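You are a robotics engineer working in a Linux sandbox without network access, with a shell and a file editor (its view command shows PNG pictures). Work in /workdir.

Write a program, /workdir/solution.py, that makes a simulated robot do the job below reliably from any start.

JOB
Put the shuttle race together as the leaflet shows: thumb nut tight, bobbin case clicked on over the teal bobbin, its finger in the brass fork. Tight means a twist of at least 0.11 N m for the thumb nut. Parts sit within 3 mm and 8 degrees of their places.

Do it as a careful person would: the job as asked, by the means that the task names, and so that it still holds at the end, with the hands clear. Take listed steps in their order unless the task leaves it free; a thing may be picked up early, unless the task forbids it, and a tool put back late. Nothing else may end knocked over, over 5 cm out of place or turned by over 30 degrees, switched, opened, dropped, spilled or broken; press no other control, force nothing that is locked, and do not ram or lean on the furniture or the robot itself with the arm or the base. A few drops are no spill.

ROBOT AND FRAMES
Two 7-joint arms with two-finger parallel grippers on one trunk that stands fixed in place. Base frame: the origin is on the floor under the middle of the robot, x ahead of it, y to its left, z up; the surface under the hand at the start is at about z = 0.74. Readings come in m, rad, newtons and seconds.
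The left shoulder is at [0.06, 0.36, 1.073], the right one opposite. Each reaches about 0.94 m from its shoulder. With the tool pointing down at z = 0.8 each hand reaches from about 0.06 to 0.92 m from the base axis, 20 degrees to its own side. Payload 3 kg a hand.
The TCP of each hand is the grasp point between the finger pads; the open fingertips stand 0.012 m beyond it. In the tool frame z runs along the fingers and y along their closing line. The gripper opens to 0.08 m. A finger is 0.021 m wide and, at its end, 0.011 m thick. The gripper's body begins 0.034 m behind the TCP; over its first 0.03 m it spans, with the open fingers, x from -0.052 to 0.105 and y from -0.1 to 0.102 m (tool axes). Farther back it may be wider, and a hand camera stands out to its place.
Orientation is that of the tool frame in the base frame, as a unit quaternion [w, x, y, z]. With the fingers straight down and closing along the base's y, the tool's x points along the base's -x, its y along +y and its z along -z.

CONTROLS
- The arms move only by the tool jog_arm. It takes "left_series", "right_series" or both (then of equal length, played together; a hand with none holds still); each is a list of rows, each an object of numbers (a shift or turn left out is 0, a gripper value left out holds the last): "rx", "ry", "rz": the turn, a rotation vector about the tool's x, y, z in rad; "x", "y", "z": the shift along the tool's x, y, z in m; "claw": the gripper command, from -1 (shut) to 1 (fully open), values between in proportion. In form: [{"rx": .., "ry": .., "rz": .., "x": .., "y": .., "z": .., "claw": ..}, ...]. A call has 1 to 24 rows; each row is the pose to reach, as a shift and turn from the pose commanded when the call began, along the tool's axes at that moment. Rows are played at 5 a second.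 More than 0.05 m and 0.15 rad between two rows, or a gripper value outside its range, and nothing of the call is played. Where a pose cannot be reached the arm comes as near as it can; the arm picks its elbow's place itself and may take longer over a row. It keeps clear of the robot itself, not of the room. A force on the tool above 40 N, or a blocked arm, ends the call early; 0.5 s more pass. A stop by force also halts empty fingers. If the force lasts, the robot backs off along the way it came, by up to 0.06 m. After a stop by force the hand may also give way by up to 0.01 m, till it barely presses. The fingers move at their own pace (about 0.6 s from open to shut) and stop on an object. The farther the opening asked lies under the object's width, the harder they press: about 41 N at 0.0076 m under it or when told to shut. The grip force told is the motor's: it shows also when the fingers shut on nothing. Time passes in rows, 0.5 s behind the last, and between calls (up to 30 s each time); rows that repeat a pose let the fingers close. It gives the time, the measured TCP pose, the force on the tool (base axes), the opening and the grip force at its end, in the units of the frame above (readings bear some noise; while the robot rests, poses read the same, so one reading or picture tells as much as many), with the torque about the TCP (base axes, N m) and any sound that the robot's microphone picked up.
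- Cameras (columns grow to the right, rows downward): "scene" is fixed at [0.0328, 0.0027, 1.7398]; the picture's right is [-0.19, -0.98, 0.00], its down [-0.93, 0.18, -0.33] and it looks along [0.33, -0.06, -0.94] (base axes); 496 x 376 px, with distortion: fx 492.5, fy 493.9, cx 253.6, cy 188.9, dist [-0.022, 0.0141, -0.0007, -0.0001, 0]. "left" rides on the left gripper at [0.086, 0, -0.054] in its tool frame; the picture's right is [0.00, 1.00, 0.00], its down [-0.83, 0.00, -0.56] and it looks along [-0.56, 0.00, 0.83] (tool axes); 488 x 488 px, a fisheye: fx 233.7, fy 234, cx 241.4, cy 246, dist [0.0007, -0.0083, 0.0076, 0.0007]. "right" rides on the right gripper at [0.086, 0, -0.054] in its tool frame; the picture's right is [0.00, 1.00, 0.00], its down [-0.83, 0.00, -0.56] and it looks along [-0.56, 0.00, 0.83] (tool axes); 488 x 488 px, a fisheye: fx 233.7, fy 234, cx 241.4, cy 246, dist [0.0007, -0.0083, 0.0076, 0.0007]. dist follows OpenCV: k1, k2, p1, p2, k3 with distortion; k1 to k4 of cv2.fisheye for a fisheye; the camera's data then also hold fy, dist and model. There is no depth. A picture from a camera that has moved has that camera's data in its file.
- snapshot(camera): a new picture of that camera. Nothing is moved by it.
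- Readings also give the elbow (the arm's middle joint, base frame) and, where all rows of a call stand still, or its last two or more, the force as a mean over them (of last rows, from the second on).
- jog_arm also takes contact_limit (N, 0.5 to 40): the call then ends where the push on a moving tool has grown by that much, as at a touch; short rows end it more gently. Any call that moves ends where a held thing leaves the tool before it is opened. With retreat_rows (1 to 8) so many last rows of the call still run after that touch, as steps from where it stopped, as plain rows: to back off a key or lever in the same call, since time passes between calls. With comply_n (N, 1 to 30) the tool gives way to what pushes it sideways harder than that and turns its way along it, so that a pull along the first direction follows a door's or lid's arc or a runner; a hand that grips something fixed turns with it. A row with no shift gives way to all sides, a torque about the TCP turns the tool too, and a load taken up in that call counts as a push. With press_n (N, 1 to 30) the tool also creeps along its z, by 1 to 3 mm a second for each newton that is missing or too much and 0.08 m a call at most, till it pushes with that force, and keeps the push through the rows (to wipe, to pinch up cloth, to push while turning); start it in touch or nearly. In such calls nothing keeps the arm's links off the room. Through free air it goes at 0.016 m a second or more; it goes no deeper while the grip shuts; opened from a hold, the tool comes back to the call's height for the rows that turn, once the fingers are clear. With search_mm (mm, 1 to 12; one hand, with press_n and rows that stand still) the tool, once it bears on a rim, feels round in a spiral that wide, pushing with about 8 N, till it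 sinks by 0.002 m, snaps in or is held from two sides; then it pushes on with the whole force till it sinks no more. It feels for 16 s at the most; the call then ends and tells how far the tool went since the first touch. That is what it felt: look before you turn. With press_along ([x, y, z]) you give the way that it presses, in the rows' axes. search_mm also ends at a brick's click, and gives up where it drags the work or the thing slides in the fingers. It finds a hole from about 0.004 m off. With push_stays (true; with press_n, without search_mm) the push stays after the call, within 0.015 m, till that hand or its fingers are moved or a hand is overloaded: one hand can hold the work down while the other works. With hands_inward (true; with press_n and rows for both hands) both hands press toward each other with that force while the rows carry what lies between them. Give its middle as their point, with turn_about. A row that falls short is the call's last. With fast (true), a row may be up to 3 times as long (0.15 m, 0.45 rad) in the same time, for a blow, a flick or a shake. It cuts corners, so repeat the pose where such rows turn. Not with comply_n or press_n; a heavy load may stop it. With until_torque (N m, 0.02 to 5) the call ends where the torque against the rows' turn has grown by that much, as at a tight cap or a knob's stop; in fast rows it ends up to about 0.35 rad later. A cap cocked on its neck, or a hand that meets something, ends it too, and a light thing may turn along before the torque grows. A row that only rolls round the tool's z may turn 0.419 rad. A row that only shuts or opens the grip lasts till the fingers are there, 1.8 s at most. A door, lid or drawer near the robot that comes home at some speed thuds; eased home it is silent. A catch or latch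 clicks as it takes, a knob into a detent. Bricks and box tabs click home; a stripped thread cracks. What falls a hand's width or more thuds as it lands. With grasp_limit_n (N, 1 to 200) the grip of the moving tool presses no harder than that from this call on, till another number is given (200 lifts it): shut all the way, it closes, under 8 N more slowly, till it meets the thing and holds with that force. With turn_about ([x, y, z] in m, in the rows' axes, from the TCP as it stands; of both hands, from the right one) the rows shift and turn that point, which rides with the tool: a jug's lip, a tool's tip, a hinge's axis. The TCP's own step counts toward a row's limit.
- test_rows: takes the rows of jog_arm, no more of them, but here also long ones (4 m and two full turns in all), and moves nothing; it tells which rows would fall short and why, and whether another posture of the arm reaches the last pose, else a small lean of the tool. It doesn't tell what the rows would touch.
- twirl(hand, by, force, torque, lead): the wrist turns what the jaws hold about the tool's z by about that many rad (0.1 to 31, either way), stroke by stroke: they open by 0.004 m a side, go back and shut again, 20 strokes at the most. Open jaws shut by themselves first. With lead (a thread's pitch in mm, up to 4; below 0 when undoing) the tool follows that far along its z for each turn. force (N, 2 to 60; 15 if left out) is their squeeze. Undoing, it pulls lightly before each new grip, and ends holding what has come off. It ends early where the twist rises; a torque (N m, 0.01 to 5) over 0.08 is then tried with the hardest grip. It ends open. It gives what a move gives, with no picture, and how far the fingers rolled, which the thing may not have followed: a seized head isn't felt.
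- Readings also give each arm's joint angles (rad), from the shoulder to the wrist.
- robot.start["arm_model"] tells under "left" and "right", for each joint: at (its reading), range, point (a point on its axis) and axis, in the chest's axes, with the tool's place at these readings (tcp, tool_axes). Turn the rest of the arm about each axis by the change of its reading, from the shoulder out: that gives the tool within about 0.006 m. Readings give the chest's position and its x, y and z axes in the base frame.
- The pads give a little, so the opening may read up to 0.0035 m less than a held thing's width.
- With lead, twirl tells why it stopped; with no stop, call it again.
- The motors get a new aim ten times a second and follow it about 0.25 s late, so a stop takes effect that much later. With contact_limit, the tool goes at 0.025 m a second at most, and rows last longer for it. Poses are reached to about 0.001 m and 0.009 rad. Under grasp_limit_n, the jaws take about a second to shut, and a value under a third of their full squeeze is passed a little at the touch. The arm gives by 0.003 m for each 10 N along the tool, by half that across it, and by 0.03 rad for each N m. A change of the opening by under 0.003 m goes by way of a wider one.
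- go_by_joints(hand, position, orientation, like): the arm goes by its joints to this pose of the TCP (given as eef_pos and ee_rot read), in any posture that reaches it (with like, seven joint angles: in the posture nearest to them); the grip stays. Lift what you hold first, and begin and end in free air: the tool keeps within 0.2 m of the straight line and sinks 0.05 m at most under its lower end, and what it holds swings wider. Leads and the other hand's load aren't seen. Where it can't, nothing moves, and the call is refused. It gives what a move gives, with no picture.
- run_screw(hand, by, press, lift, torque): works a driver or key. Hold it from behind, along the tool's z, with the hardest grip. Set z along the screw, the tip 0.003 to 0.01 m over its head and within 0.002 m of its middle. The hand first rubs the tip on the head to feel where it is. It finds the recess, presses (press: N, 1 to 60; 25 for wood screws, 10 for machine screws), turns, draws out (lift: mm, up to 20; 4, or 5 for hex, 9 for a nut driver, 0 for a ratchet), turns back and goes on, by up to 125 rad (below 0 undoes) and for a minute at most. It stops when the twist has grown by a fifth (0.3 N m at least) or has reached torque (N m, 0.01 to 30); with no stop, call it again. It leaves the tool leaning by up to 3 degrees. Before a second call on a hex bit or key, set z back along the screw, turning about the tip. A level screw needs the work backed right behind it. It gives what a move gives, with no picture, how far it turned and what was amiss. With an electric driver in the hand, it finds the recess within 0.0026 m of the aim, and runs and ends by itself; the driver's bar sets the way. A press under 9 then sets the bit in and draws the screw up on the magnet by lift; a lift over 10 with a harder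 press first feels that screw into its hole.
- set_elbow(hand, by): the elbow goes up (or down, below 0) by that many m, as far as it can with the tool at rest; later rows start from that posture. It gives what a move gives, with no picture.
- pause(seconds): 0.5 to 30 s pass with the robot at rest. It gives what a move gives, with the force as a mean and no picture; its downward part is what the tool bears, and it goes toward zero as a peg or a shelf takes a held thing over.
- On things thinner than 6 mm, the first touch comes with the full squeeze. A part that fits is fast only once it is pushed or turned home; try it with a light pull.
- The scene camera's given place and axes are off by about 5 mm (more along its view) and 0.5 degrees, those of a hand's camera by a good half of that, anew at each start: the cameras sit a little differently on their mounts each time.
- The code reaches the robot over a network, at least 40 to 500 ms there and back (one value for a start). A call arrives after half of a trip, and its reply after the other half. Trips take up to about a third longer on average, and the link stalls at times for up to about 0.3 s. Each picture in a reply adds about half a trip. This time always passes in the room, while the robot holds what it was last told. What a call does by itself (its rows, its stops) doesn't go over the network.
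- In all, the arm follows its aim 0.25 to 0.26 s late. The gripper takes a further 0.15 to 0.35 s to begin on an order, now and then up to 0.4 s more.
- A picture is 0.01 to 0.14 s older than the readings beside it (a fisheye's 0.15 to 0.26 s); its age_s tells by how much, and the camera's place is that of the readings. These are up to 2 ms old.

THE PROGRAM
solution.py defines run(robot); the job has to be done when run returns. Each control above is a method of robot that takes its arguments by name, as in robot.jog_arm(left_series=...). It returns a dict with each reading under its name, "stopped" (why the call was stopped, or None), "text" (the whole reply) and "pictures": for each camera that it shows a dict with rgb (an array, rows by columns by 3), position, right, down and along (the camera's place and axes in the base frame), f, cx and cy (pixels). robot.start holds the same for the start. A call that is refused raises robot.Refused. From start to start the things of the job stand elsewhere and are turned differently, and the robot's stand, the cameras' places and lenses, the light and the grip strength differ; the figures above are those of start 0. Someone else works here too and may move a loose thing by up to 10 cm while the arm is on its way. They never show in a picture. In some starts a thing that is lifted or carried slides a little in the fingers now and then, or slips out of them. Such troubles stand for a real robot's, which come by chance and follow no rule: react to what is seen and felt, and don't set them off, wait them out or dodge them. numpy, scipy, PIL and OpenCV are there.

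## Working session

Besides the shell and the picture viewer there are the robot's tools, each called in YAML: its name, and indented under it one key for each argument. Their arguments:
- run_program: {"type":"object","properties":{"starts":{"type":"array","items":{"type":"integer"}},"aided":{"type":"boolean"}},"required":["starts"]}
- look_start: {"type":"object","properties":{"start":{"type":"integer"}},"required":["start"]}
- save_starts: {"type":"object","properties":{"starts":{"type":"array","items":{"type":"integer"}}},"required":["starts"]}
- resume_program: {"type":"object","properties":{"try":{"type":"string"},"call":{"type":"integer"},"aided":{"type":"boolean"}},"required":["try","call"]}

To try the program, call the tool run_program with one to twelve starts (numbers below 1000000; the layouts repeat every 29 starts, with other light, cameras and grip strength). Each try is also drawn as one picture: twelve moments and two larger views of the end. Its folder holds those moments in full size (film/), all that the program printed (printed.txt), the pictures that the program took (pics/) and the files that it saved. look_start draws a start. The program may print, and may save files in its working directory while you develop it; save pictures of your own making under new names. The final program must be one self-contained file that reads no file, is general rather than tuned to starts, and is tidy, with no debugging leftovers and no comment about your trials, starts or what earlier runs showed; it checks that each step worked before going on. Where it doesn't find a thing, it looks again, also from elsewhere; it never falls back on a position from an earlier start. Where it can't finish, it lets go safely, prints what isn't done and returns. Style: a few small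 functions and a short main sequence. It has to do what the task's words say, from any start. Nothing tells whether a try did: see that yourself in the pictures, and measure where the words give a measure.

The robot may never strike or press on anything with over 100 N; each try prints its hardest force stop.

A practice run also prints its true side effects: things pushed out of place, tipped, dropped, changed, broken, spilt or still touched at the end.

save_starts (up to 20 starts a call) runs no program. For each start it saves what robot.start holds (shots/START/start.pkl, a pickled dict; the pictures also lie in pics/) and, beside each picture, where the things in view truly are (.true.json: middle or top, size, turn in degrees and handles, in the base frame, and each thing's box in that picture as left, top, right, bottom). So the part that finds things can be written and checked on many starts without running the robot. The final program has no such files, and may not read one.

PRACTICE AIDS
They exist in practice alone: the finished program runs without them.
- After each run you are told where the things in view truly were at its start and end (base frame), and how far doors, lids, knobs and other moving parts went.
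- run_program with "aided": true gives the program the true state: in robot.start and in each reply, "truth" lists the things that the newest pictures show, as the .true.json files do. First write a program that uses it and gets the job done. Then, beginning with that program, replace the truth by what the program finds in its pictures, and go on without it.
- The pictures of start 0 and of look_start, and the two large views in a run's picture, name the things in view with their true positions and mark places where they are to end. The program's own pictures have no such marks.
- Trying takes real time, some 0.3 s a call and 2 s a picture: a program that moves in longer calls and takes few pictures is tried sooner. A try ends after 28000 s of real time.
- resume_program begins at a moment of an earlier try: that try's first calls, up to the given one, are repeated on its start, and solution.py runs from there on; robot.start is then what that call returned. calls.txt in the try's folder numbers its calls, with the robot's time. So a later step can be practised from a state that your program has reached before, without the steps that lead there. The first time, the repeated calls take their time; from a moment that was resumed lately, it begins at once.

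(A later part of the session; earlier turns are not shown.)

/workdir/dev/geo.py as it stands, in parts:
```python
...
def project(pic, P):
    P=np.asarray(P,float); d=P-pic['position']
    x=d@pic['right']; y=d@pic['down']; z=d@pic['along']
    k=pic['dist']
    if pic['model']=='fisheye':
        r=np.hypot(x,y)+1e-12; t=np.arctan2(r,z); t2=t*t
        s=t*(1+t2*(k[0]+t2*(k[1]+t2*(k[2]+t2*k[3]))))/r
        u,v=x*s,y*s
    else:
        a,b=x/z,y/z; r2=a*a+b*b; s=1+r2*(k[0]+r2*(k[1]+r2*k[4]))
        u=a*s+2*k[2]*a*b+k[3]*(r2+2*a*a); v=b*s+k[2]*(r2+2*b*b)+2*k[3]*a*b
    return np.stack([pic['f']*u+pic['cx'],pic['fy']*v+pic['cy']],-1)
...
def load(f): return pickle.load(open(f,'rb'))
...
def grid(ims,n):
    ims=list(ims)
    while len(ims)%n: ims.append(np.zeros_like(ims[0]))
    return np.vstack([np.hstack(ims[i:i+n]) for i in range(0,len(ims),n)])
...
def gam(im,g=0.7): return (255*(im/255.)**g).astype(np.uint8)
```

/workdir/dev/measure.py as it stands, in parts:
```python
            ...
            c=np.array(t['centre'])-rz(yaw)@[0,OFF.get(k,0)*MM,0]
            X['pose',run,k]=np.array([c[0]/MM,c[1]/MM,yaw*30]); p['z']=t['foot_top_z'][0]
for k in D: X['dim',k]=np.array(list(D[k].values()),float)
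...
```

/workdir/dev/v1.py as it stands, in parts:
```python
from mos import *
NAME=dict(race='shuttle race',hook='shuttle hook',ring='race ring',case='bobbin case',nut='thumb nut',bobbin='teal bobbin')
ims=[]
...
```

View /workdir/view/a.png

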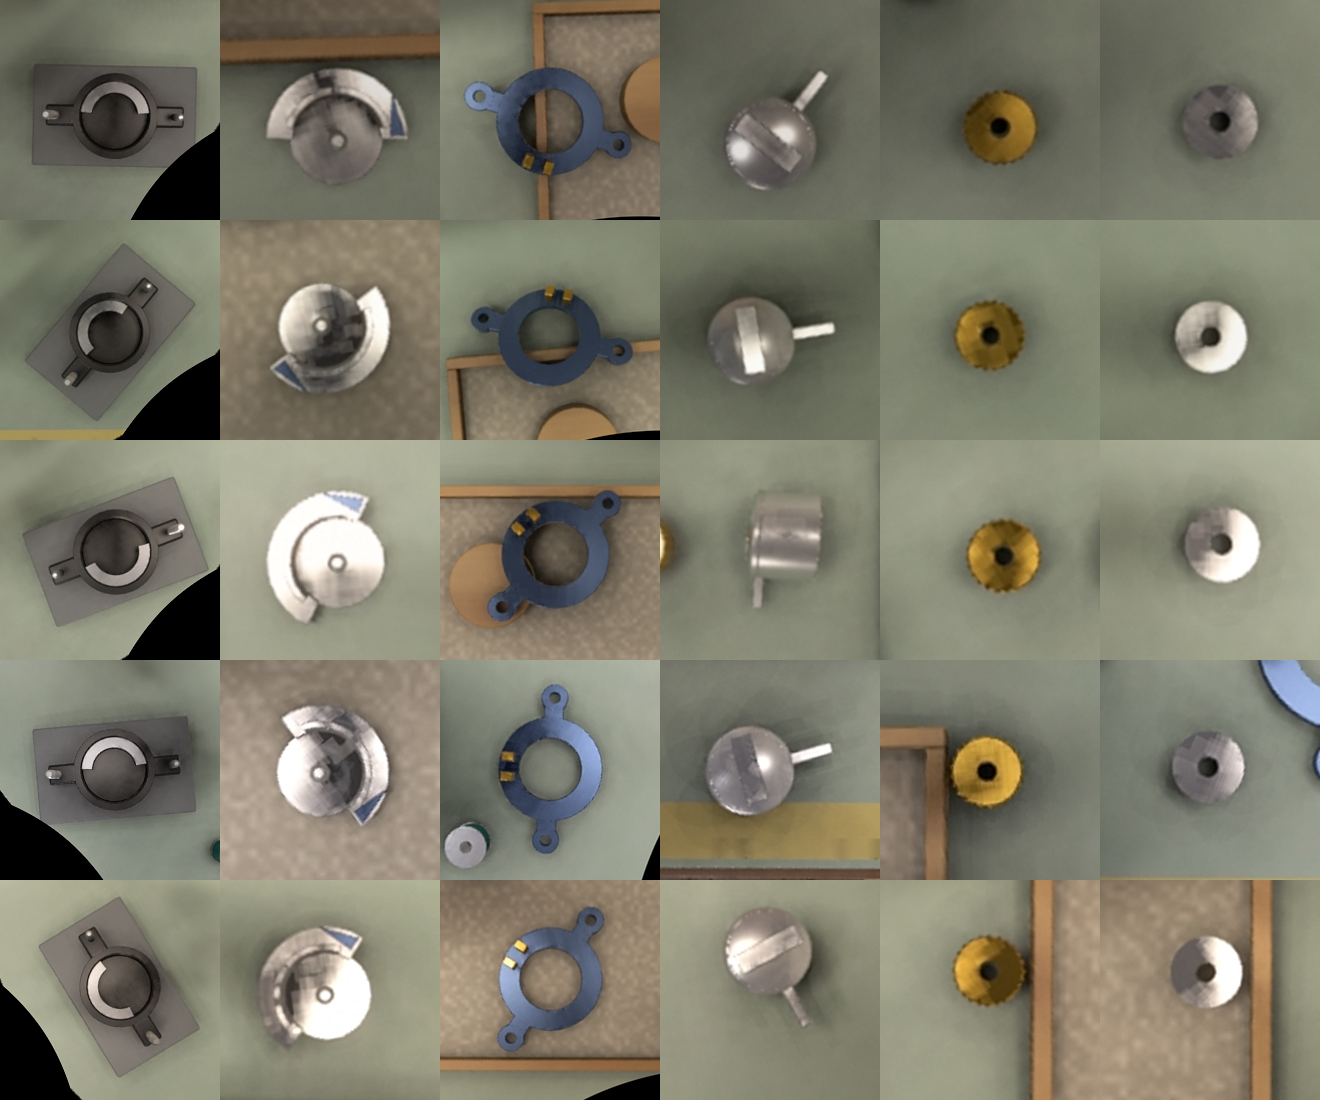

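View /workdir/view/b.png

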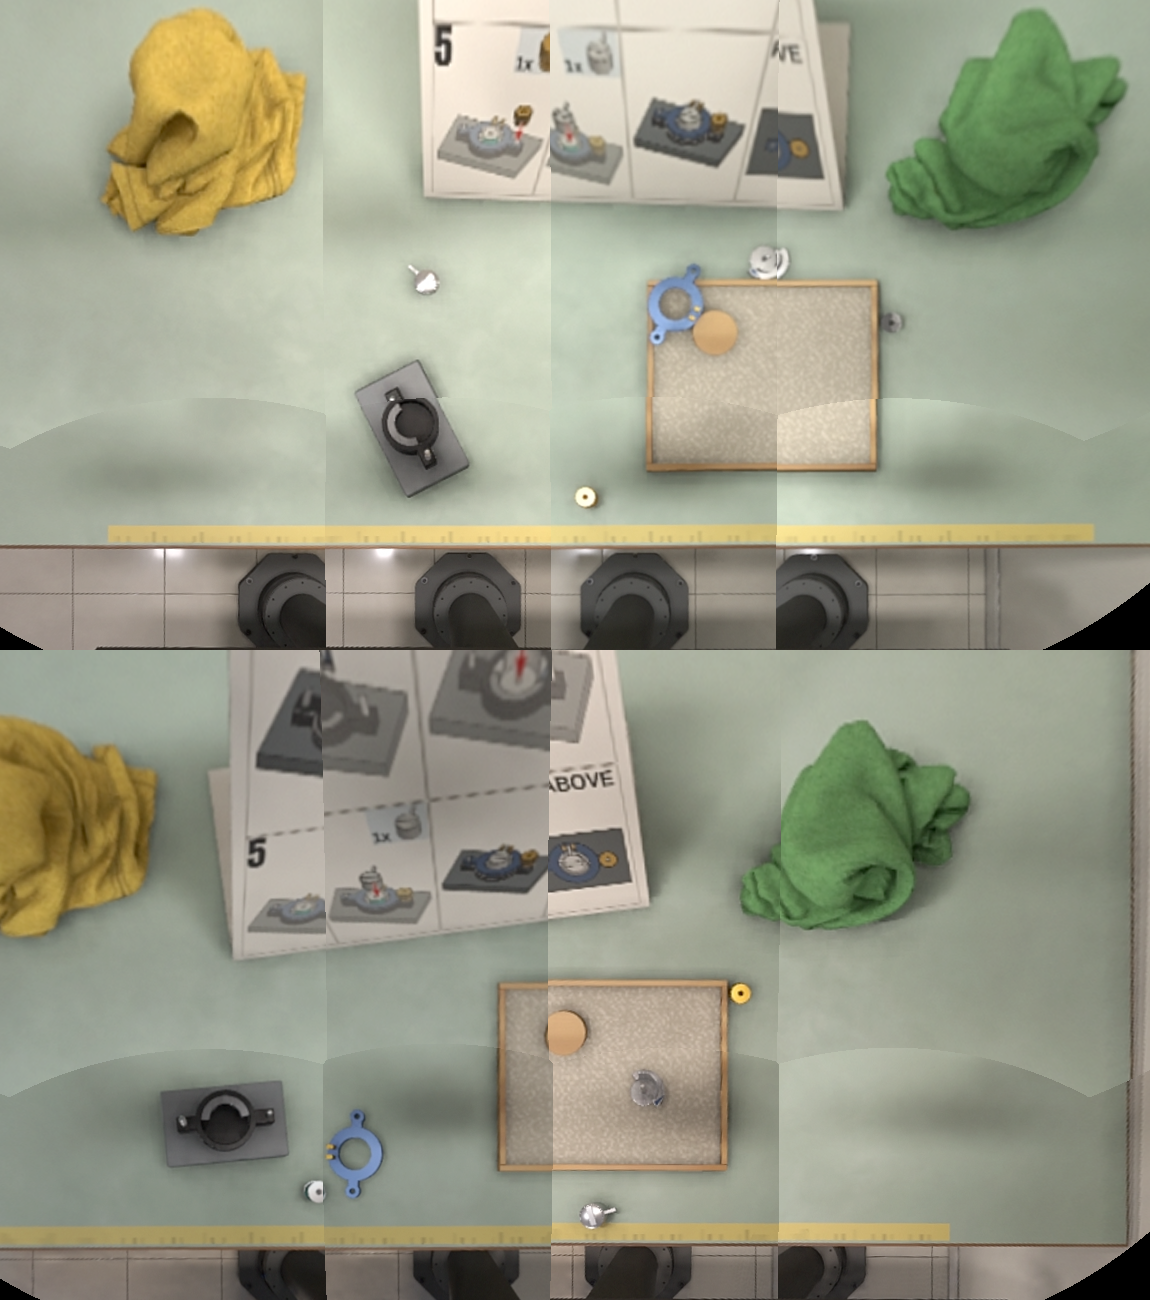

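```bash
cd /workdir; cat > dev/c1_shapes.py <<'E'
"""Puts the shuttle race together: hook, bobbin, ring, thumb nut, bobbin case.

Lengths are in mm and angles in degrees. A pose is a 4 x 4 matrix.
"""
from functools import lru_cache

import cv2
import numpy as np
from numpy.linalg import inv, norm
from scipy import ndimage
from scipy.spatial.transform import Rotation

TABLE = 740.0


# ---------------------------------------------------------------- poses

def pose(x=0, y=0, z=0, rx=0, ry=0, rz=0):
    """The pose with this shift and rotation vector."""
    T = np.eye(4)
    T[:3, :3] = Rotation.from_rotvec([rx, ry, rz], degrees=True).as_matrix()
    T[:3, 3] = x, y, z
    return T


def numbers(T):
    """The shift and rotation vector of a pose."""
    return np.r_[T[:3, 3], Rotation.from_matrix(T[:3, :3]).as_rotvec(degrees=True)]


def apply(T, points):
    return points @ T[:3, :3].T + T[:3, 3]


def heading(T):
    return np.degrees(np.arctan2(T[1, 0], T[0, 0]))


def lean(T):
    return np.degrees(np.arccos(np.clip(T[2, 2], -1, 1)))


def wrap(angle):
    return (angle + 180) % 360 - 180


DOWN = pose(ry=180)


# ---------------------------------------------------------------- shapes

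def box(x0, x1, y0, y1, z0, z1):
    return ('box', x0, x1, y0, y1, z0, z1)


def tube(outer, z0, z1, inner=0, arc=(0, 360), x=0, y=0):
    return ('tube', x, y, inner, outer, *np.radians(arc), z0, z1)


# Each part stands on z = 0 and is turned as in the finished race: stud towards +x, fork towards +y.
SHAPES = {
    'race': (box(-58, 58, -36, 36, 2.6, 14.4), tube(27, 14.4, 21.7), tube(27, 21.7, 27, 21.5),
             tube(21.5, 21.7, 27, 14.7, (186, 354)), box(-42.5, -25, -6.5, 6.5, 14.4, 27),
             box(25, 42.5, -6.5, 6.5, 14.4, 27), tube(2.45, 27, 34.3, x=-37), tube(2.45, 27, 41.8, x=37)),
    'hook': (tube(13.9, 0, 1.2), tube(21, 0, 4.7, 13.1, (3, 177)), tube(14.83, 4.7, 14.3, 13.1, (18, 162)),
             tube(2.6, 1.2, 16.4)),
    'bobbin': (tube(10.25, 0, 0.6, 3), tube(9.7, 0.6, 10.4, 3), tube(10.25, 10.4, 11, 3)),
    'ring': (tube(26.9, 0, 4.2, 16.5), tube(6.9, 0, 4.2, 3, x=37), tube(6.9, 0, 4.2, 3, x=-37),
             box(24, 33, -4.9, 4.9, 0, 4.2), box(-33, -24, -4.9, 4.9, 0, 4.2),
             box(2.9, 6.9, 18.2, 23.9, 4.2, 12.15), box(-6.9, -2.9, 18.2, 23.9, 4.2, 12.15)),
    'nut': (tube(8.5, 0, 1.7, 2.75), tube(6.7, 1.7, 6, 2.75), tube(9.6, 6, 15.4, 2.75)),
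    'case': (tube(12.3, 0, 16.5), box(-1.5, 1.5, 10, 23.8, 13.4, 16.3), box(-9.5, 9.5, -2.8, 2.8, 16.5, 18.4)),
    'tray': (box(-95, 95, -115, 115, 0, 6), box(-95, -89, -115, 115, 6, 11), box(89, 95, -115, 115, 6, 11),
             box(-89, 89, -115, -109, 6, 11), box(-89, 89, 109, 115, 6, 11), tube(22, 6, 15, x=45, y=48)),
}


def inside(shape, points):
    x, y, z = np.moveaxis(points, -1, 0)
    hit = np.zeros(x.shape, bool)
    for kind, *size, z0, z1 in shape:
        if kind == 'box':
            here = (x > size[0]) & (x < size[1]) & (y > size[2]) & (y < size[3])
        else:
            cx, cy, inner, outer, a0, a1 = size
            r = np.hypot(x - cx, y - cy)
            here = (r >= inner) & (r < outer)
            if a1 - a0 < 6:
                here &= (np.arctan2(y - cy, x - cx) - a0) % (2 * np.pi) < a1 - a0
        hit |= here & (z >= z0) & (z < z1)
    return hit


def dotted(lines):
    """Points about 1 mm apart on polylines, as rows of position and tangent."""
    rows = [np.zeros((0, 6))]
    for line in lines:
        for a, b in zip(np.array(line, float), np.array(line[1:], float)):
            n = max(1, round(norm(b - a)))
            along = (np.arange(n)[:, None] + 0.5) / n
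            rows.append(np.c_[a + (b - a) * along, np.tile((b - a) / norm(b - a), (n, 1))])
    return np.vstack(rows)


def filled_around(shape, edge):
    """How many of twelve points round each edge point lie in the shape."""
    u = np.cross(edge[:, 3:], [0, 0, 1])
    u[norm(u, axis=1) < 0.5] = 1, 0, 0
    v = np.cross(edge[:, 3:], u)
    return sum(inside(shape, edge[:, :3] + 0.25 * (np.cos(a) * u + np.sin(a) * v))
               for a in np.radians(np.arange(15, 360, 30)))


@lru_cache(None)
def creases(shape):
    lines = []
    for kind, *size, z0, z1 in shape:
        if kind == 'box':
            corners = [(size[i], size[j]) for i, j in ((0, 2), (1, 2), (1, 3), (0, 3))]
            outlines = [corners + corners[:1]]
        else:
            cx, cy, inner, outer, a0, a1 = size
            outlines = [[(cx + r * np.cos(a), cy + r * np.sin(a)) for a in np.linspace(a0, a1, int(r * (a1 - a0)) + 6)]
                        for r in (inner, outer) if r]
            corners = [arc[end] for end in (0, -1) for arc in outlines] if a1 - a0 < 6 else []
            outlines += [corners[:2], corners[2:]]
        lines += [[(*p, z) for p in outline] for outline in outlines for z in (z0, z1)]
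        lines += [[(*p, z0), (*p, z1)] for p in corners]
    edge = dotted(lines)
    return edge[np.isin(filled_around(shape, edge), (2, 3, 4, 8, 9, 10))]


def contours(shape, eye):
    """The lines along which the round sides turn away from the eye."""
    lines = []
    for _, cx, cy, _, outer, a0, a1, z0, z1 in (solid for solid in shape if solid[0] == 'tube'):
        far = np.hypot(eye[0] - cx, eye[1] - cy)
        for side in (-1, 1) if far > outer + 15 else ():
            a = np.arctan2(eye[1] - cy, eye[0] - cx) + side * np.arccos(outer / far)
            if (a - a0) % (2 * np.pi) < a1 - a0:
                lines.append([(cx + outer * np.cos(a), cy + outer * np.sin(a), z) for z in (z0, z1)])
    edge = dotted(lines)
    return edge[filled_around(shape, edge) < 8]


def visible_edges(shape, T, eye, others=()):
    """The edges of a shape at pose T that are hidden neither by itself nor by the other (shape, pose) pairs."""
    eye = apply(inv(T), eye)
    edge = np.vstack([creases(shape), contours(shape, eye)])
    sight = eye - edge[:, :3]
    sight /= norm(sight, axis=1)[:, None]
    rays = edge[:, None, :3] + sight[:, None] * np.r_[0.3:6:0.5, 6:45:1.2][:, None] + [0, 0, 0.01]
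    hidden = inside(shape, rays).any(1)
    for other, where in others:
        hidden |= inside(other, apply(inv(where) @ T, rays[:, 1:])).any(1)
    return edge[~hidden]
E
cat > dev/c2_vision.py <<'E'


# ---------------------------------------------------------------- pictures

class View:
    """A hand camera's picture. Its hand's mount corrects the camera's given place."""

    def __init__(self, picture, hand):
        self.picture, self.hand = picture, hand
        self.given = np.eye(4)
        self.given[:3] = np.c_[picture['right'], picture['down'], picture['along'], picture['position']]
        self.given[:3, 3] *= 1000
        self.light = np.log(cv2.GaussianBlur(picture['rgb'].astype(np.float32), (0, 0), 0.5) + 20)

    @property
    def eye(self):
        return (self.given @ self.hand.mount)[:3, 3]

    def pixels(self, points, change=np.eye(4)):
        x, y, z = np.moveaxis(apply(inv(self.given @ self.hand.mount @ change), points), -1, 0)
        r, lens = np.hypot(x, y) + 1e-9, self.picture
        angle = np.arctan2(r, z)
        scale = angle * np.polyval([*lens['dist'][3::-1], 1], angle ** 2) / r
        return np.stack([lens['f'] * x * scale + lens['cx'], lens['fy'] * y * scale + lens['cy']], -1)

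    def shows(self, pixels, lowest=400):
        middle = (np.array(self.light.shape[1::-1]) - 1) / 2
        return (norm(pixels - middle, axis=-1) < middle.min() - 8) & (pixels[..., 1] < lowest)

    def sample(self, pixels):
        return cv2.remap(self.light, pixels.astype(np.float32), None, cv2.INTER_CUBIC)

    def nearest_edge(self, pixels, normals, reach):
        """How far along each normal the nearest edge of the picture lies, and how distinct it is (0 to 1)."""
        t = np.arange(-reach - 1, reach + 1.01, 0.25)
        line = pixels[:, None] + t[:, None] * normals[:, None]
        half = 0.5 * normals[:, None, ::-1] * [1, -1]
        profile = (self.sample(line + half) + self.sample(line - half)) / 2
        slope, t = norm(profile[:, 4:] - profile[:, :-4], axis=-1), t[3:-3]
        before, here, after = slope[:, :-2], slope[:, 1:-1], slope[:, 2:]
        peaks = (here > before) & (here >= after)
        best = np.arange(len(pixels)), (peaks * here / (here + 0.12) * np.exp(-(t / reach) ** 2)).argmax(1)
        between = (before - after)[best] / np.minimum((before - 2 * here + after)[best], -1e-6)
        return t[best[1]] + np.clip(between, -1, 1) / 8, peaks[best] / (1 + (0.07 / (here[best] + 1e-6)) ** 2)


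def edge_equations(view, edge, T, reach, with_mount):
    """Per edge point: its change with the six numbers of the pose (and the mount), its error and its weight."""
    points = apply(T, edge[:, :3])
    pixels = view.pixels(points)
    tangent = view.pixels(apply(T, edge[:, :3] + edge[:, 3:])) - pixels
    length = norm(tangent, axis=1) + 1e-9
    normals = tangent[:, ::-1] * [1, -1] / length[:, None]
    error, weight = view.nearest_edge(pixels, normals, reach)
    nudges = [pose(*nudge) for nudge in np.eye(6) * 0.01]
    moved = [view.pixels(apply(T @ nudge, edge[:, :3])) for nudge in nudges]
    moved += [view.pixels(points, nudge) if with_mount else pixels for nudge in nudges]
    share = view.shows(pixels) * length / length.max()
    return ((np.array(moved) - pixels) * normals).sum(-1).T / 0.01, error, weight * share, share


def fit(views, shape, T, give, others=(), reaches=(5, 4, 3, 2, 1.5, 1.5), with_mount=False):
    """Draws a shape's edges onto those of the pictures, from pose T on, which may give by so much in each of its
    six numbers. Returns the pose and the share of the edges that the pictures bear out."""
    stiffness = 1 / np.r_[give, 3, 3, 3, 0.5, 0.5, 0.5] ** 2
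    first, hand = T, views[0].hand
    for step, reach in enumerate(reaches):
        if step % 3 == 0:
            edges = [visible_edges(shape, T, view.eye, others) for view in views]
        rows = [edge_equations(view, edge, T, reach, with_mount) for view, edge in zip(views, edges) if len(edge)]
        if not rows:
            return T, 0
        change, error, weight, share = (np.concatenate(column) for column in zip(*rows))
        support = (weight * np.exp(-(error / 0.7) ** 2)).sum() / max(share.sum(), 20)
        weight = weight / (1 + (error / (0.3 * reach)) ** 2)
        so_far = np.r_[numbers(inv(first) @ T), numbers(hand.mount) * with_mount]
        delta = np.linalg.solve(change.T @ (change * weight[:, None]) + np.diag(stiffness),
                                change.T @ (weight * error) - stiffness * so_far)
        T = T @ pose(*delta[:6])
        hand.mount = hand.mount @ pose(*delta[6:])
    return T, support
E
cat > dev/t.py <<'E'
import sys,glob,pickle,time; sys.path.insert(0,'dev')
for f in sorted(glob.glob('dev/c[0-9]_*.py')): exec(compile(open(f).read(),f,'exec'))
from geo import load,put,grid,gam
NAME=dict(race='shuttle race',hook='shuttle hook',ring='race ring',case='bobbin case',nut='thumb nut',bobbin='teal bobbin',tray='shuttle parts tray')
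class H:
    def __init__(s): s.mount=np.eye(4)
def true_pose(truth,k):
    t=truth[NAME[k]]; c=np.array(t['centre'])*1000
    return pose(c[0],c[1],t['foot_top_z'][0]*1000,rz=t['yaw']+(90 if k=='tray' else 0))@pose(y=-dict(hook=3.75,case=5.8).get(k,0))
def show(view,bodies,c,half,n=330,dots=True):
    a=c-view.eye; D=norm(a); a/=D; r=view.given[:3,0]; ex=-r+(r@a)*a; ex/=norm(ex); ey=np.cross(a,ex)
    g=((np.arange(n)+.5)/n*2-1)*half
    im=gam(cv2.remap(view.picture['rgb'],view.pixels(c+g[None,:,None]*ex+g[:,None,None]*ey).astype(np.float32),None,cv2.INTER_CUBIC),0.75).copy()
    for i,(S,T) in enumerate(bodies if dots else []):
        W=apply(T,visible_edges(S,T,view.eye,bodies[:i]+bodies[i+1:])[:,:3])-view.eye; W=W*(D/(W@a))[:,None]
        for x,y in zip(W@ex,W@ey): cv2.circle(im,(int((x/half+1)*n/2*16-8),int((y/half+1)*n/2*16-8)),12,(255,0,0),-1,cv2.LINE_AA,4)
    return im
def label(im,s):
    cv2.putText(im,s,(3,12),0,0.42,(0,0,0),3,cv2.LINE_AA); cv2.putText(im,s,(3,12),0,0.42,(255,255,0),1,cv2.LINE_AA); return im
np.set_printoptions(precision=2,suppress=True,linewidth=160)
E
cat > dev/t1.py <<'E'
from t import *
h=H(); vs=[View(load(f),h) for f in sorted(glob.glob('runs/006_start22/race?.pkl')) if 'race1' not in f]
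T=true_pose(vs[0].picture['truth'],'race'); t0=time.time()
for v in vs: print(v.eye-T[:3,3])
T1,s=fit(vs,SHAPES['race'],T,(9,9,9,1,1,9),reaches=(8,8,6,5,4,3,2,1.5,1.5),with_mount=True); print(numbers(inv(T)@T1),s,numbers(h.mount),time.time()-t0)
for k in ['race','hook','ring','case','nut','bobbin']:
    vs=[View(load(f),h) for f in sorted(glob.glob(f'runs/006_start22/{k}?.pkl')) if 'race1' not in f]
    T=true_pose(vs[0].picture['truth'],k); Ta,s=fit(vs,SHAPES[k],T,(5,5,5,3,3,9),reaches=(8,6,5,4,3,2,1.5,1.5)); print(k,numbers(inv(T)@Ta),s)
    for v in vs:
        t0=time.time(); T2,s=fit([v],SHAPES[k],Ta@pose(1,-1,0.5,rz=3),(5,5,5,3,3,9)); print('   ',numbers(inv(Ta)@T2),round(s,2),round(time.time()-t0,2))
E
python3 dev/t1.py
```

```text
[ -5.1  -4.4 131.2]
[  0.5  -1.3 124.4]
[-35.5  58.  114.3]
[  0.4  -1.9 126.3]
[-70.1  -0.7 114.6]
[ -0.1  -2.3 125. ]
[-35.4 -62.2 114.8]
[ -0.4  -1.2 125.9]
[ 33.9 -62.3 115. ]
[-2.14  0.2   3.16  0.01  0.01  0.33] 0.5881927449473215 [ 0.27  2.91 -5.44  0.13  0.39 -0.2 ] 1.946108102798462
race [-2.12  0.2   3.15  0.01  0.04  0.33] 0.586509745723906
    [ 0.03  0.01  0.17 -0.03  0.26  0.05] 0.64 0.1
    [-0.01  0.1   0.04  0.69  0.81  1.17] 0.44 0.09
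    [-0.05 -0.09 -0.06  0.18  0.   -0.18] 0.51 0.12
    [-0.02 -0.07 -0.25  0.04  0.01  0.09] 0.66 0.1
    [ 0.09 -0.59 -0.33  0.42  0.32  0.39] 0.42 0.12
    [-0.13  0.14  0.01  0.22  0.02  0.12] 0.62 0.08
    [ 0.61 -0.2  -0.53  1.29  0.02  1.39] 0.43 0.09
    [ 0.27 -0.02  0.03  0.15  0.19  0.14] 0.61 0.08
    [ 0.38  0.19 -0.33  1.01  0.12  1.59] 0.36 0.09
hook [-2.    0.48  2.84  0.76  1.69  0.89] 0.44589743063698856
    [ 0.04  0.02  0.7   3.9   1.74 -1.21] 0.58 0.03
    [-0.01  0.    0.16  0.95  1.39  1.99] 0.44 0.04
    [-0.1  -0.    0.52  3.12  1.72 -1.31] 0.52 0.03
    [-1.36 -1.04 -2.44  0.16  0.33  0.14] 0.38 0.06
    [-0.09  0.25  1.41  4.86  2.31 -0.02] 0.56 0.05
    [ 0.07 -1.56 -1.2   0.46  1.53 -1.17] 0.35 0.06
    [-0.05  0.04  1.51  3.43  1.54 -0.3 ] 0.54 0.04
    [ 1.53 -0.91 -0.75  0.84  0.28  1.05] 0.4 0.04
    [ 0.1  -0.01  1.32  4.14  1.37 -0.98] 0.56 0.03
    [ 1.42  0.19 -1.05  0.71 -0.64  0.66] 0.44 0.04
ring [-0.64  2.21  3.36  0.28  0.2   0.13] 0.6427432468728792
    [ 0.28 -0.02 -0.37 -0.02  0.17  0.33] 0.65 0.06
    [ 0.01  0.28 -0.69  0.64 -0.05  0.1 ] 0.54 0.05
    [ 0.1   0.09 -0.45  2.72 -0.03  0.22] 0.64 0.05
    [-0.48  0.15 -0.74  0.58  0.43  0.16] 0.68 0.05
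    [-0.03  0.01 -0.35  0.68  0.08  0.1 ] 0.66 0.08
    [-0.17 -0.01 -0.08 -0.09 -0.17  0.01] 0.64 0.06
    [ 0.09 -0.22 -0.16 -1.27  0.24  0.26] 0.69 0.05
    [-0.19 -0.21 -0.24  0.28 -0.06 -0.17] 0.7 0.05
    [ 0.29 -0.13 -0.37 -1.14  0.44  0.33] 0.65 0.05
    [ 0.27 -0.19 -0.45 -0.01 -0.21  0.23] 0.67 0.05
case [ 1.18 -1.89  3.54 -0.34 -1.23  0.41] 0.5224768978287941
    [ 0.51 -0.95 -2.15 -1.51 -0.24  1.25] 0.57 0.02
    [-0.3   0.11 -0.33  3.23  2.98  2.07] 0.39 0.03
    [ 0.42 -0.91 -2.86 -1.67  0.35  1.58] 0.58 0.02
    [-0.77  0.36  0.61  1.27  2.74  0.41] 0.47 0.03
    [ 0.2  -0.19 -0.3  -0.43 -0.61  0.5 ] 0.67 0.02
    [-0.57 -0.26  0.83  0.35  1.99  0.43] 0.58 0.03
    [ 0.01  0.11  0.05 -0.25  0.04  0.21] 0.7 0.02
    [ 0.28 -0.17  0.09 -0.82 -0.08  0.31] 0.48 0.03
    [ 0.22 -0.55 -0.71 -1.65 -0.49  0.18] 0.55 0.02
    [ 0.47 -0.07  0.62  0.14 -0.42  0.01] 0.49 0.03
nut [ 1.54 -1.44  3.28 -1.07 -0.71  4.49] 0.5276118343164974
    [-0.15 -0.09 -1.8   0.45  0.42  2.96] 0.79 0.02
    [ 0.96 -1.83 -1.35 -3.16 -1.65  3.14] 0.47 0.03
    [ 0.08  0.41 -0.09  2.11  0.24  3.04] 0.57 0.02
    [ 1.16 -1.04 -1.35 -0.96  1.23  3.12] 0.54 0.03
    [ 0.12 -0.05 -1.55  0.04 -0.01  3.02] 0.72 0.02
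    [ 0.93  0.18 -0.96  1.89 -1.15  3.67] 0.49 0.03
    [-0.06  0.42 -1.65  1.41  0.05  3.02] 0.83 0.02
    [ 0.36 -1.65  2.8   3.02  2.03  3.07] 0.52 0.03
    [-0.12  0.26 -1.4   0.79  0.36  2.91] 0.76 0.02
    [ 1.08 -0.46  2.01  1.43  2.96  2.93] 0.56 0.03
bobbin [-1.59  1.09  3.62 -0.32 -0.24 -0.23] 0.5468609433211744
    [ 0.1   0.06  0.79  0.67 -0.51  3.02] 0.86 0.02
    [-0.03  1.64 -2.09  1.28  0.1   3.06] 0.59 0.03
    [-0.14  0.15  0.2   0.76  0.16  3.02] 0.81 0.02
    [-2.99  0.93 -3.38  1.16  4.74  2.89] 0.55 0.03
    [-0.13  0.09  0.42  0.18  0.1   3.02] 0.72 0.02
    [-2.21 -1.78 -2.73 -3.55  3.83  3.08] 0.58 0.03
    [-0.17  0.24  1.34  1.02  0.53  3.  ] 0.86 0.04
    [ 1.17 -2.8  -3.43 -4.26 -2.02  3.  ] 0.53 0.04
    [ 0.22 -0.11  1.04  0.65 -0.56  3.01] 0.87 0.02
    [ 3.49 -1.41 -4.25 -1.37 -5.44  3.  ] 0.62 0.03
```

```bash
cd /workdir; cat > dev/t2.py <<'E'
from t import *
h=H(); vs=[View(load(f),h) for f in sorted(glob.glob('runs/006_start22/race?.pkl')) if 'race1' not in f]
T=true_pose(vs[0].picture['truth'],'race')
T1,s=fit(vs,SHAPES['race'],T,(9,9,9,1,1,9),reaches=(8,8,6,5,4,3,2,1.5,1.5),with_mount=True)
ims=[]
for k in ['race','hook','case','bobbin']:
    vs=[View(load(f),h) for f in sorted(glob.glob(f'runs/006_start22/{k}?.pkl')) if 'race1' not in f]
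    T=true_pose(vs[0].picture['truth'],k); Ta,s=fit(vs,SHAPES[k],T,(5,5,5,3,3,9),reaches=(8,6,5,4,3,2,1.5,1.5))
    for i in (2,3,5,7): ims.append(show(vs[i],[(SHAPES[k],Ta)],apply(Ta,np.array([0,0,8.])),dict(race=70,bobbin=18).get(k,28)))
put('view/a.png',grid(ims,4))
E
python3 dev/t2.py
```

```text
(no output)
```

View /workdir/view/a.png

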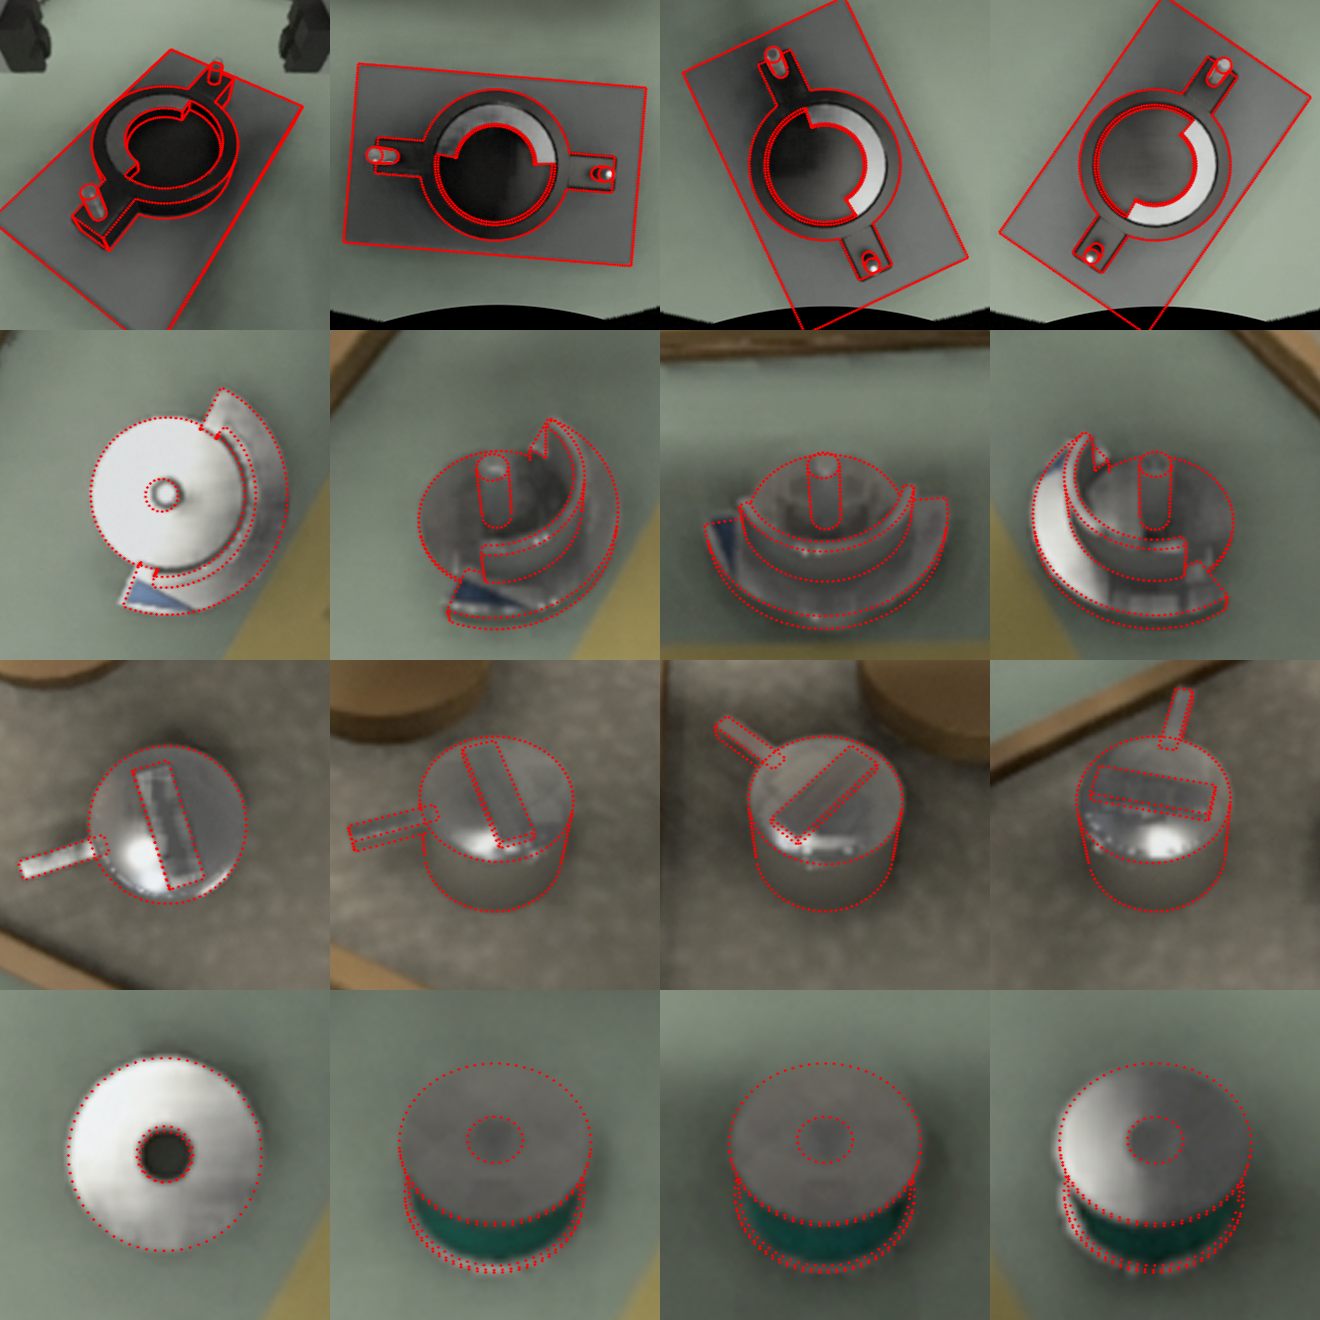

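```bash
cd /workdir; python3 - <<'E'
import re
s=open('dev/c2_vision.py').read()
s=s.replace("""        self.light = np.log(cv2.GaussianBlur(picture['rgb'].astype(np.float32), (0, 0), 0.5) + 20)
""","""        bright, red, blue = cv2.split(cv2.cvtColor(picture['rgb'].astype(np.float32), cv2.COLOR_RGB2YCrCb))
        self.light = cv2.merge([cv2.GaussianBlur(channel, (0, 0), blur) * gain / np.median(bright)
                                for channel, blur, gain in ((bright, 0.5, 1), (red, 0.8, GAIN), (blue, 0.8, GAIN))])
""").replace("here + 0.12","here + K1").replace("(0.07 /","(K2 /")
s=s.replace("class View:","GAIN, K1, K2 = 3, 0.08, 0.04\nclass View:")
open('dev/c2_vision.py','w').write(s)
E
cat > dev/t1.py <<'E'
import t
from t import *
for t.GAIN,t.K1,t.K2 in [(1.5,.08,.04),(3,.08,.04),(5,.08,.04),(3,.04,.02),(3,.16,.04),(3,.16,.08)]:
  print(t.GAIN,t.K1,t.K2)
  h=H(); vs=[View(load(f),h) for f in sorted(glob.glob('runs/006_start22/race?.pkl')) if 'race1' not in f]
  T=true_pose(vs[0].picture['truth'],'race'); t0=time.time()
  T1,s=fit(vs,SHAPES['race'],T,(9,9,9,1,1,9),reaches=(8,8,6,5,4,3,2,1.5,1.5),with_mount=True); print(numbers(inv(T)@T1),s,numbers(h.mount),time.time()-t0)
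  for k in ['race','hook','ring','case','nut','bobbin']:
    vs=[View(load(f),h) for f in sorted(glob.glob(f'runs/006_start22/{k}?.pkl')) if 'race1' not in f]
    T=true_pose(vs[0].picture['truth'],k); Ta,s=fit(vs,SHAPES[k],pose(z=3)@T,(5,5,5,.1,.1,9),reaches=(8,6,5,4,3,2,1.5,1.5))
    e=[numbers(inv(Ta)@fit([v],SHAPES[k],Ta@pose(.7,-.7,0,rz=3),(5,5,.05,.05,.05,9))[0]) for v in vs]
    e=np.array(e); print('  ',k,numbers(inv(T)@Ta)[[0,1,2,5]],round(s,2),np.sqrt((e**2).mean(0))[[0,1,5]],np.abs(e).max(0)[[0,1,5]])
E
python3 dev/t1.py
```

```text
1.5 0.08 0.04
[-2.12  0.18  3.91  0.1   0.01  0.35] 0.5546218301004564 [ 0.25  3.36 -5.91  0.19  0.41 -0.21] 1.483093500137329
   race [-2.12  0.18  3.91  0.34] 0.55 [0.08 0.13 0.26] [0.18 0.3  0.55]
   hook [-1.95  0.52  3.7   0.94] 0.58 [0.1  0.07 0.71] [0.17 0.13 1.49]
   ring [-0.65  2.18  4.11  0.12] 0.66 [0.13 0.08 0.17] [0.24 0.17 0.31]
   case [ 0.9  -1.82  4.16  0.34] 0.51 [0.11 0.17 0.46] [0.25 0.41 1.11]
   nut [ 1.45 -1.25  3.99  1.71] 0.49 [0.28 0.27 2.99] [0.6  0.54 3.27]
   bobbin [-1.61  1.13  4.32 -0.42] 0.62 [0.15 0.13 2.97] [0.28 0.25 3.04]
3 0.08 0.04
[-2.12  0.18  3.92  0.1   0.    0.35] 0.5612252428768676 [ 0.24  3.38 -5.92  0.19  0.41 -0.21] 1.4264278411865234
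   race [-2.12  0.17  3.92  0.35] 0.56 [0.09 0.13 0.27] [0.18 0.3  0.58]
   hook [-1.95  0.53  3.76  1.01] 0.59 [0.09 0.07 0.69] [0.17 0.14 1.51]
   ring [-0.67  2.21  4.08  0.1 ] 0.69 [0.12 0.06 0.1 ] [0.19 0.13 0.22]
   case [ 0.91 -1.82  4.18  0.36] 0.53 [0.1  0.15 0.41] [0.23 0.34 0.93]
   nut [ 1.44 -1.26  3.99 -0.14] 0.51 [0.26 0.28 2.98] [0.45 0.66 3.18]
   bobbin [-1.61  1.13  4.28 -0.51] 0.64 [0.15 0.13 2.97] [0.31 0.27 3.05]
5 0.08 0.04
[-2.12  0.18  3.88  0.1   0.01  0.35] 0.5715184233707185 [ 0.25  3.37 -5.88  0.2   0.41 -0.21] 1.4178414344787598
   race [-2.12  0.17  3.87  0.35] 0.57 [0.09 0.13 0.28] [0.18 0.3  0.61]
   hook [-1.96  0.53  3.75  1.06] 0.6 [0.09 0.07 0.45] [0.18 0.14 0.86]
   ring [-0.68  2.22  4.01  0.1 ] 0.68 [0.11 0.08 0.06] [0.16 0.15 0.14]
   case [ 0.92 -1.82  4.14  0.39] 0.55 [0.1  0.14 0.39] [0.23 0.27 0.84]
   nut [ 1.43 -1.26  3.93 -0.37] 0.53 [0.24 0.26 2.97] [0.4  0.68 3.09]
   bobbin [-1.62  1.13  4.2  -0.47] 0.63 [0.15 0.14 2.97] [0.31 0.27 3.05]
3 0.04 0.02
[-2.12  0.18  4.21  0.09  0.01  0.35] 0.6240319275503006 [ 0.24  3.54 -6.17  0.19  0.41 -0.21] 2.0829343795776367
   race [-2.11  0.17  4.21  0.35] 0.62 [0.15 0.19 0.92] [0.26 0.37 1.9 ]
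   hook [-1.95  0.53  4.02  0.95] 0.63 [0.1  0.07 0.54] [0.17 0.15 0.97]
   ring [-0.67  2.21  4.37  0.1 ] 0.71 [0.12 0.06 0.11] [0.19 0.14 0.24]
   case [ 0.91 -1.81  4.44  0.4 ] 0.6 [0.09 0.15 0.39] [0.22 0.31 0.87]
   nut [ 1.43 -1.26  4.3  -2.76] 0.53 [0.27 0.27 2.99] [0.5  0.68 3.22]
   bobbin [-1.61  1.13  4.51 -0.31] 0.67 [0.15 0.14 2.97] [0.3  0.28 3.05]
3 0.16 0.04
[-2.12  0.18  3.96  0.1   0.    0.35] 0.56038343298264 [ 0.24  3.39 -5.95  0.19  0.41 -0.2 ] 1.4639167785644531
   race [-2.12  0.17  3.95  0.35] 0.56 [0.09 0.12 0.18] [0.18 0.29 0.39]
   hook [-1.95  0.52  3.79  1.02] 0.59 [0.09 0.08 0.75] [0.17 0.13 1.67]
   ring [-0.67  2.21  4.12  0.1 ] 0.69 [0.11 0.06 0.1 ] [0.18 0.14 0.21]
   case [ 0.91 -1.82  4.21  0.35] 0.53 [0.11 0.15 0.45] [0.25 0.33 1.06]
   nut [ 1.44 -1.27  4.    4.24] 0.51 [0.24 0.28 2.98] [0.42 0.61 3.2 ]
   bobbin [-1.61  1.13  4.34 -0.44] 0.63 [0.16 0.13 2.96] [0.33 0.27 3.04]
3 0.16 0.08
[-2.12  0.19  3.02  0.12  0.    0.35] 0.4498654267284138 [ 0.25  2.88 -5.16  0.19  0.4  -0.21] 1.4353272914886475
   race [-2.12  0.18  3.02  0.34] 0.45 [0.1  0.12 0.13] [0.18 0.29 0.31]
   hook [-1.96  0.53  2.86  0.98] 0.51 [0.09 0.07 0.8 ] [0.16 0.13 1.63]
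   ring [-0.67  2.21  3.17  0.1 ] 0.63 [0.12 0.06 0.09] [0.18 0.13 0.2 ]
   case [ 0.9  -1.82  3.32  0.3 ] 0.42 [0.12 0.16 0.49] [0.27 0.4  1.21]
   nut [ 1.44 -1.27  3.11 -3.89] 0.46 [0.25 0.28 2.98] [0.49 0.74 3.11]
   bobbin [-1.62  1.13  3.47 -0.45] 0.57 [0.16 0.12 2.96] [0.32 0.24 3.04]
```

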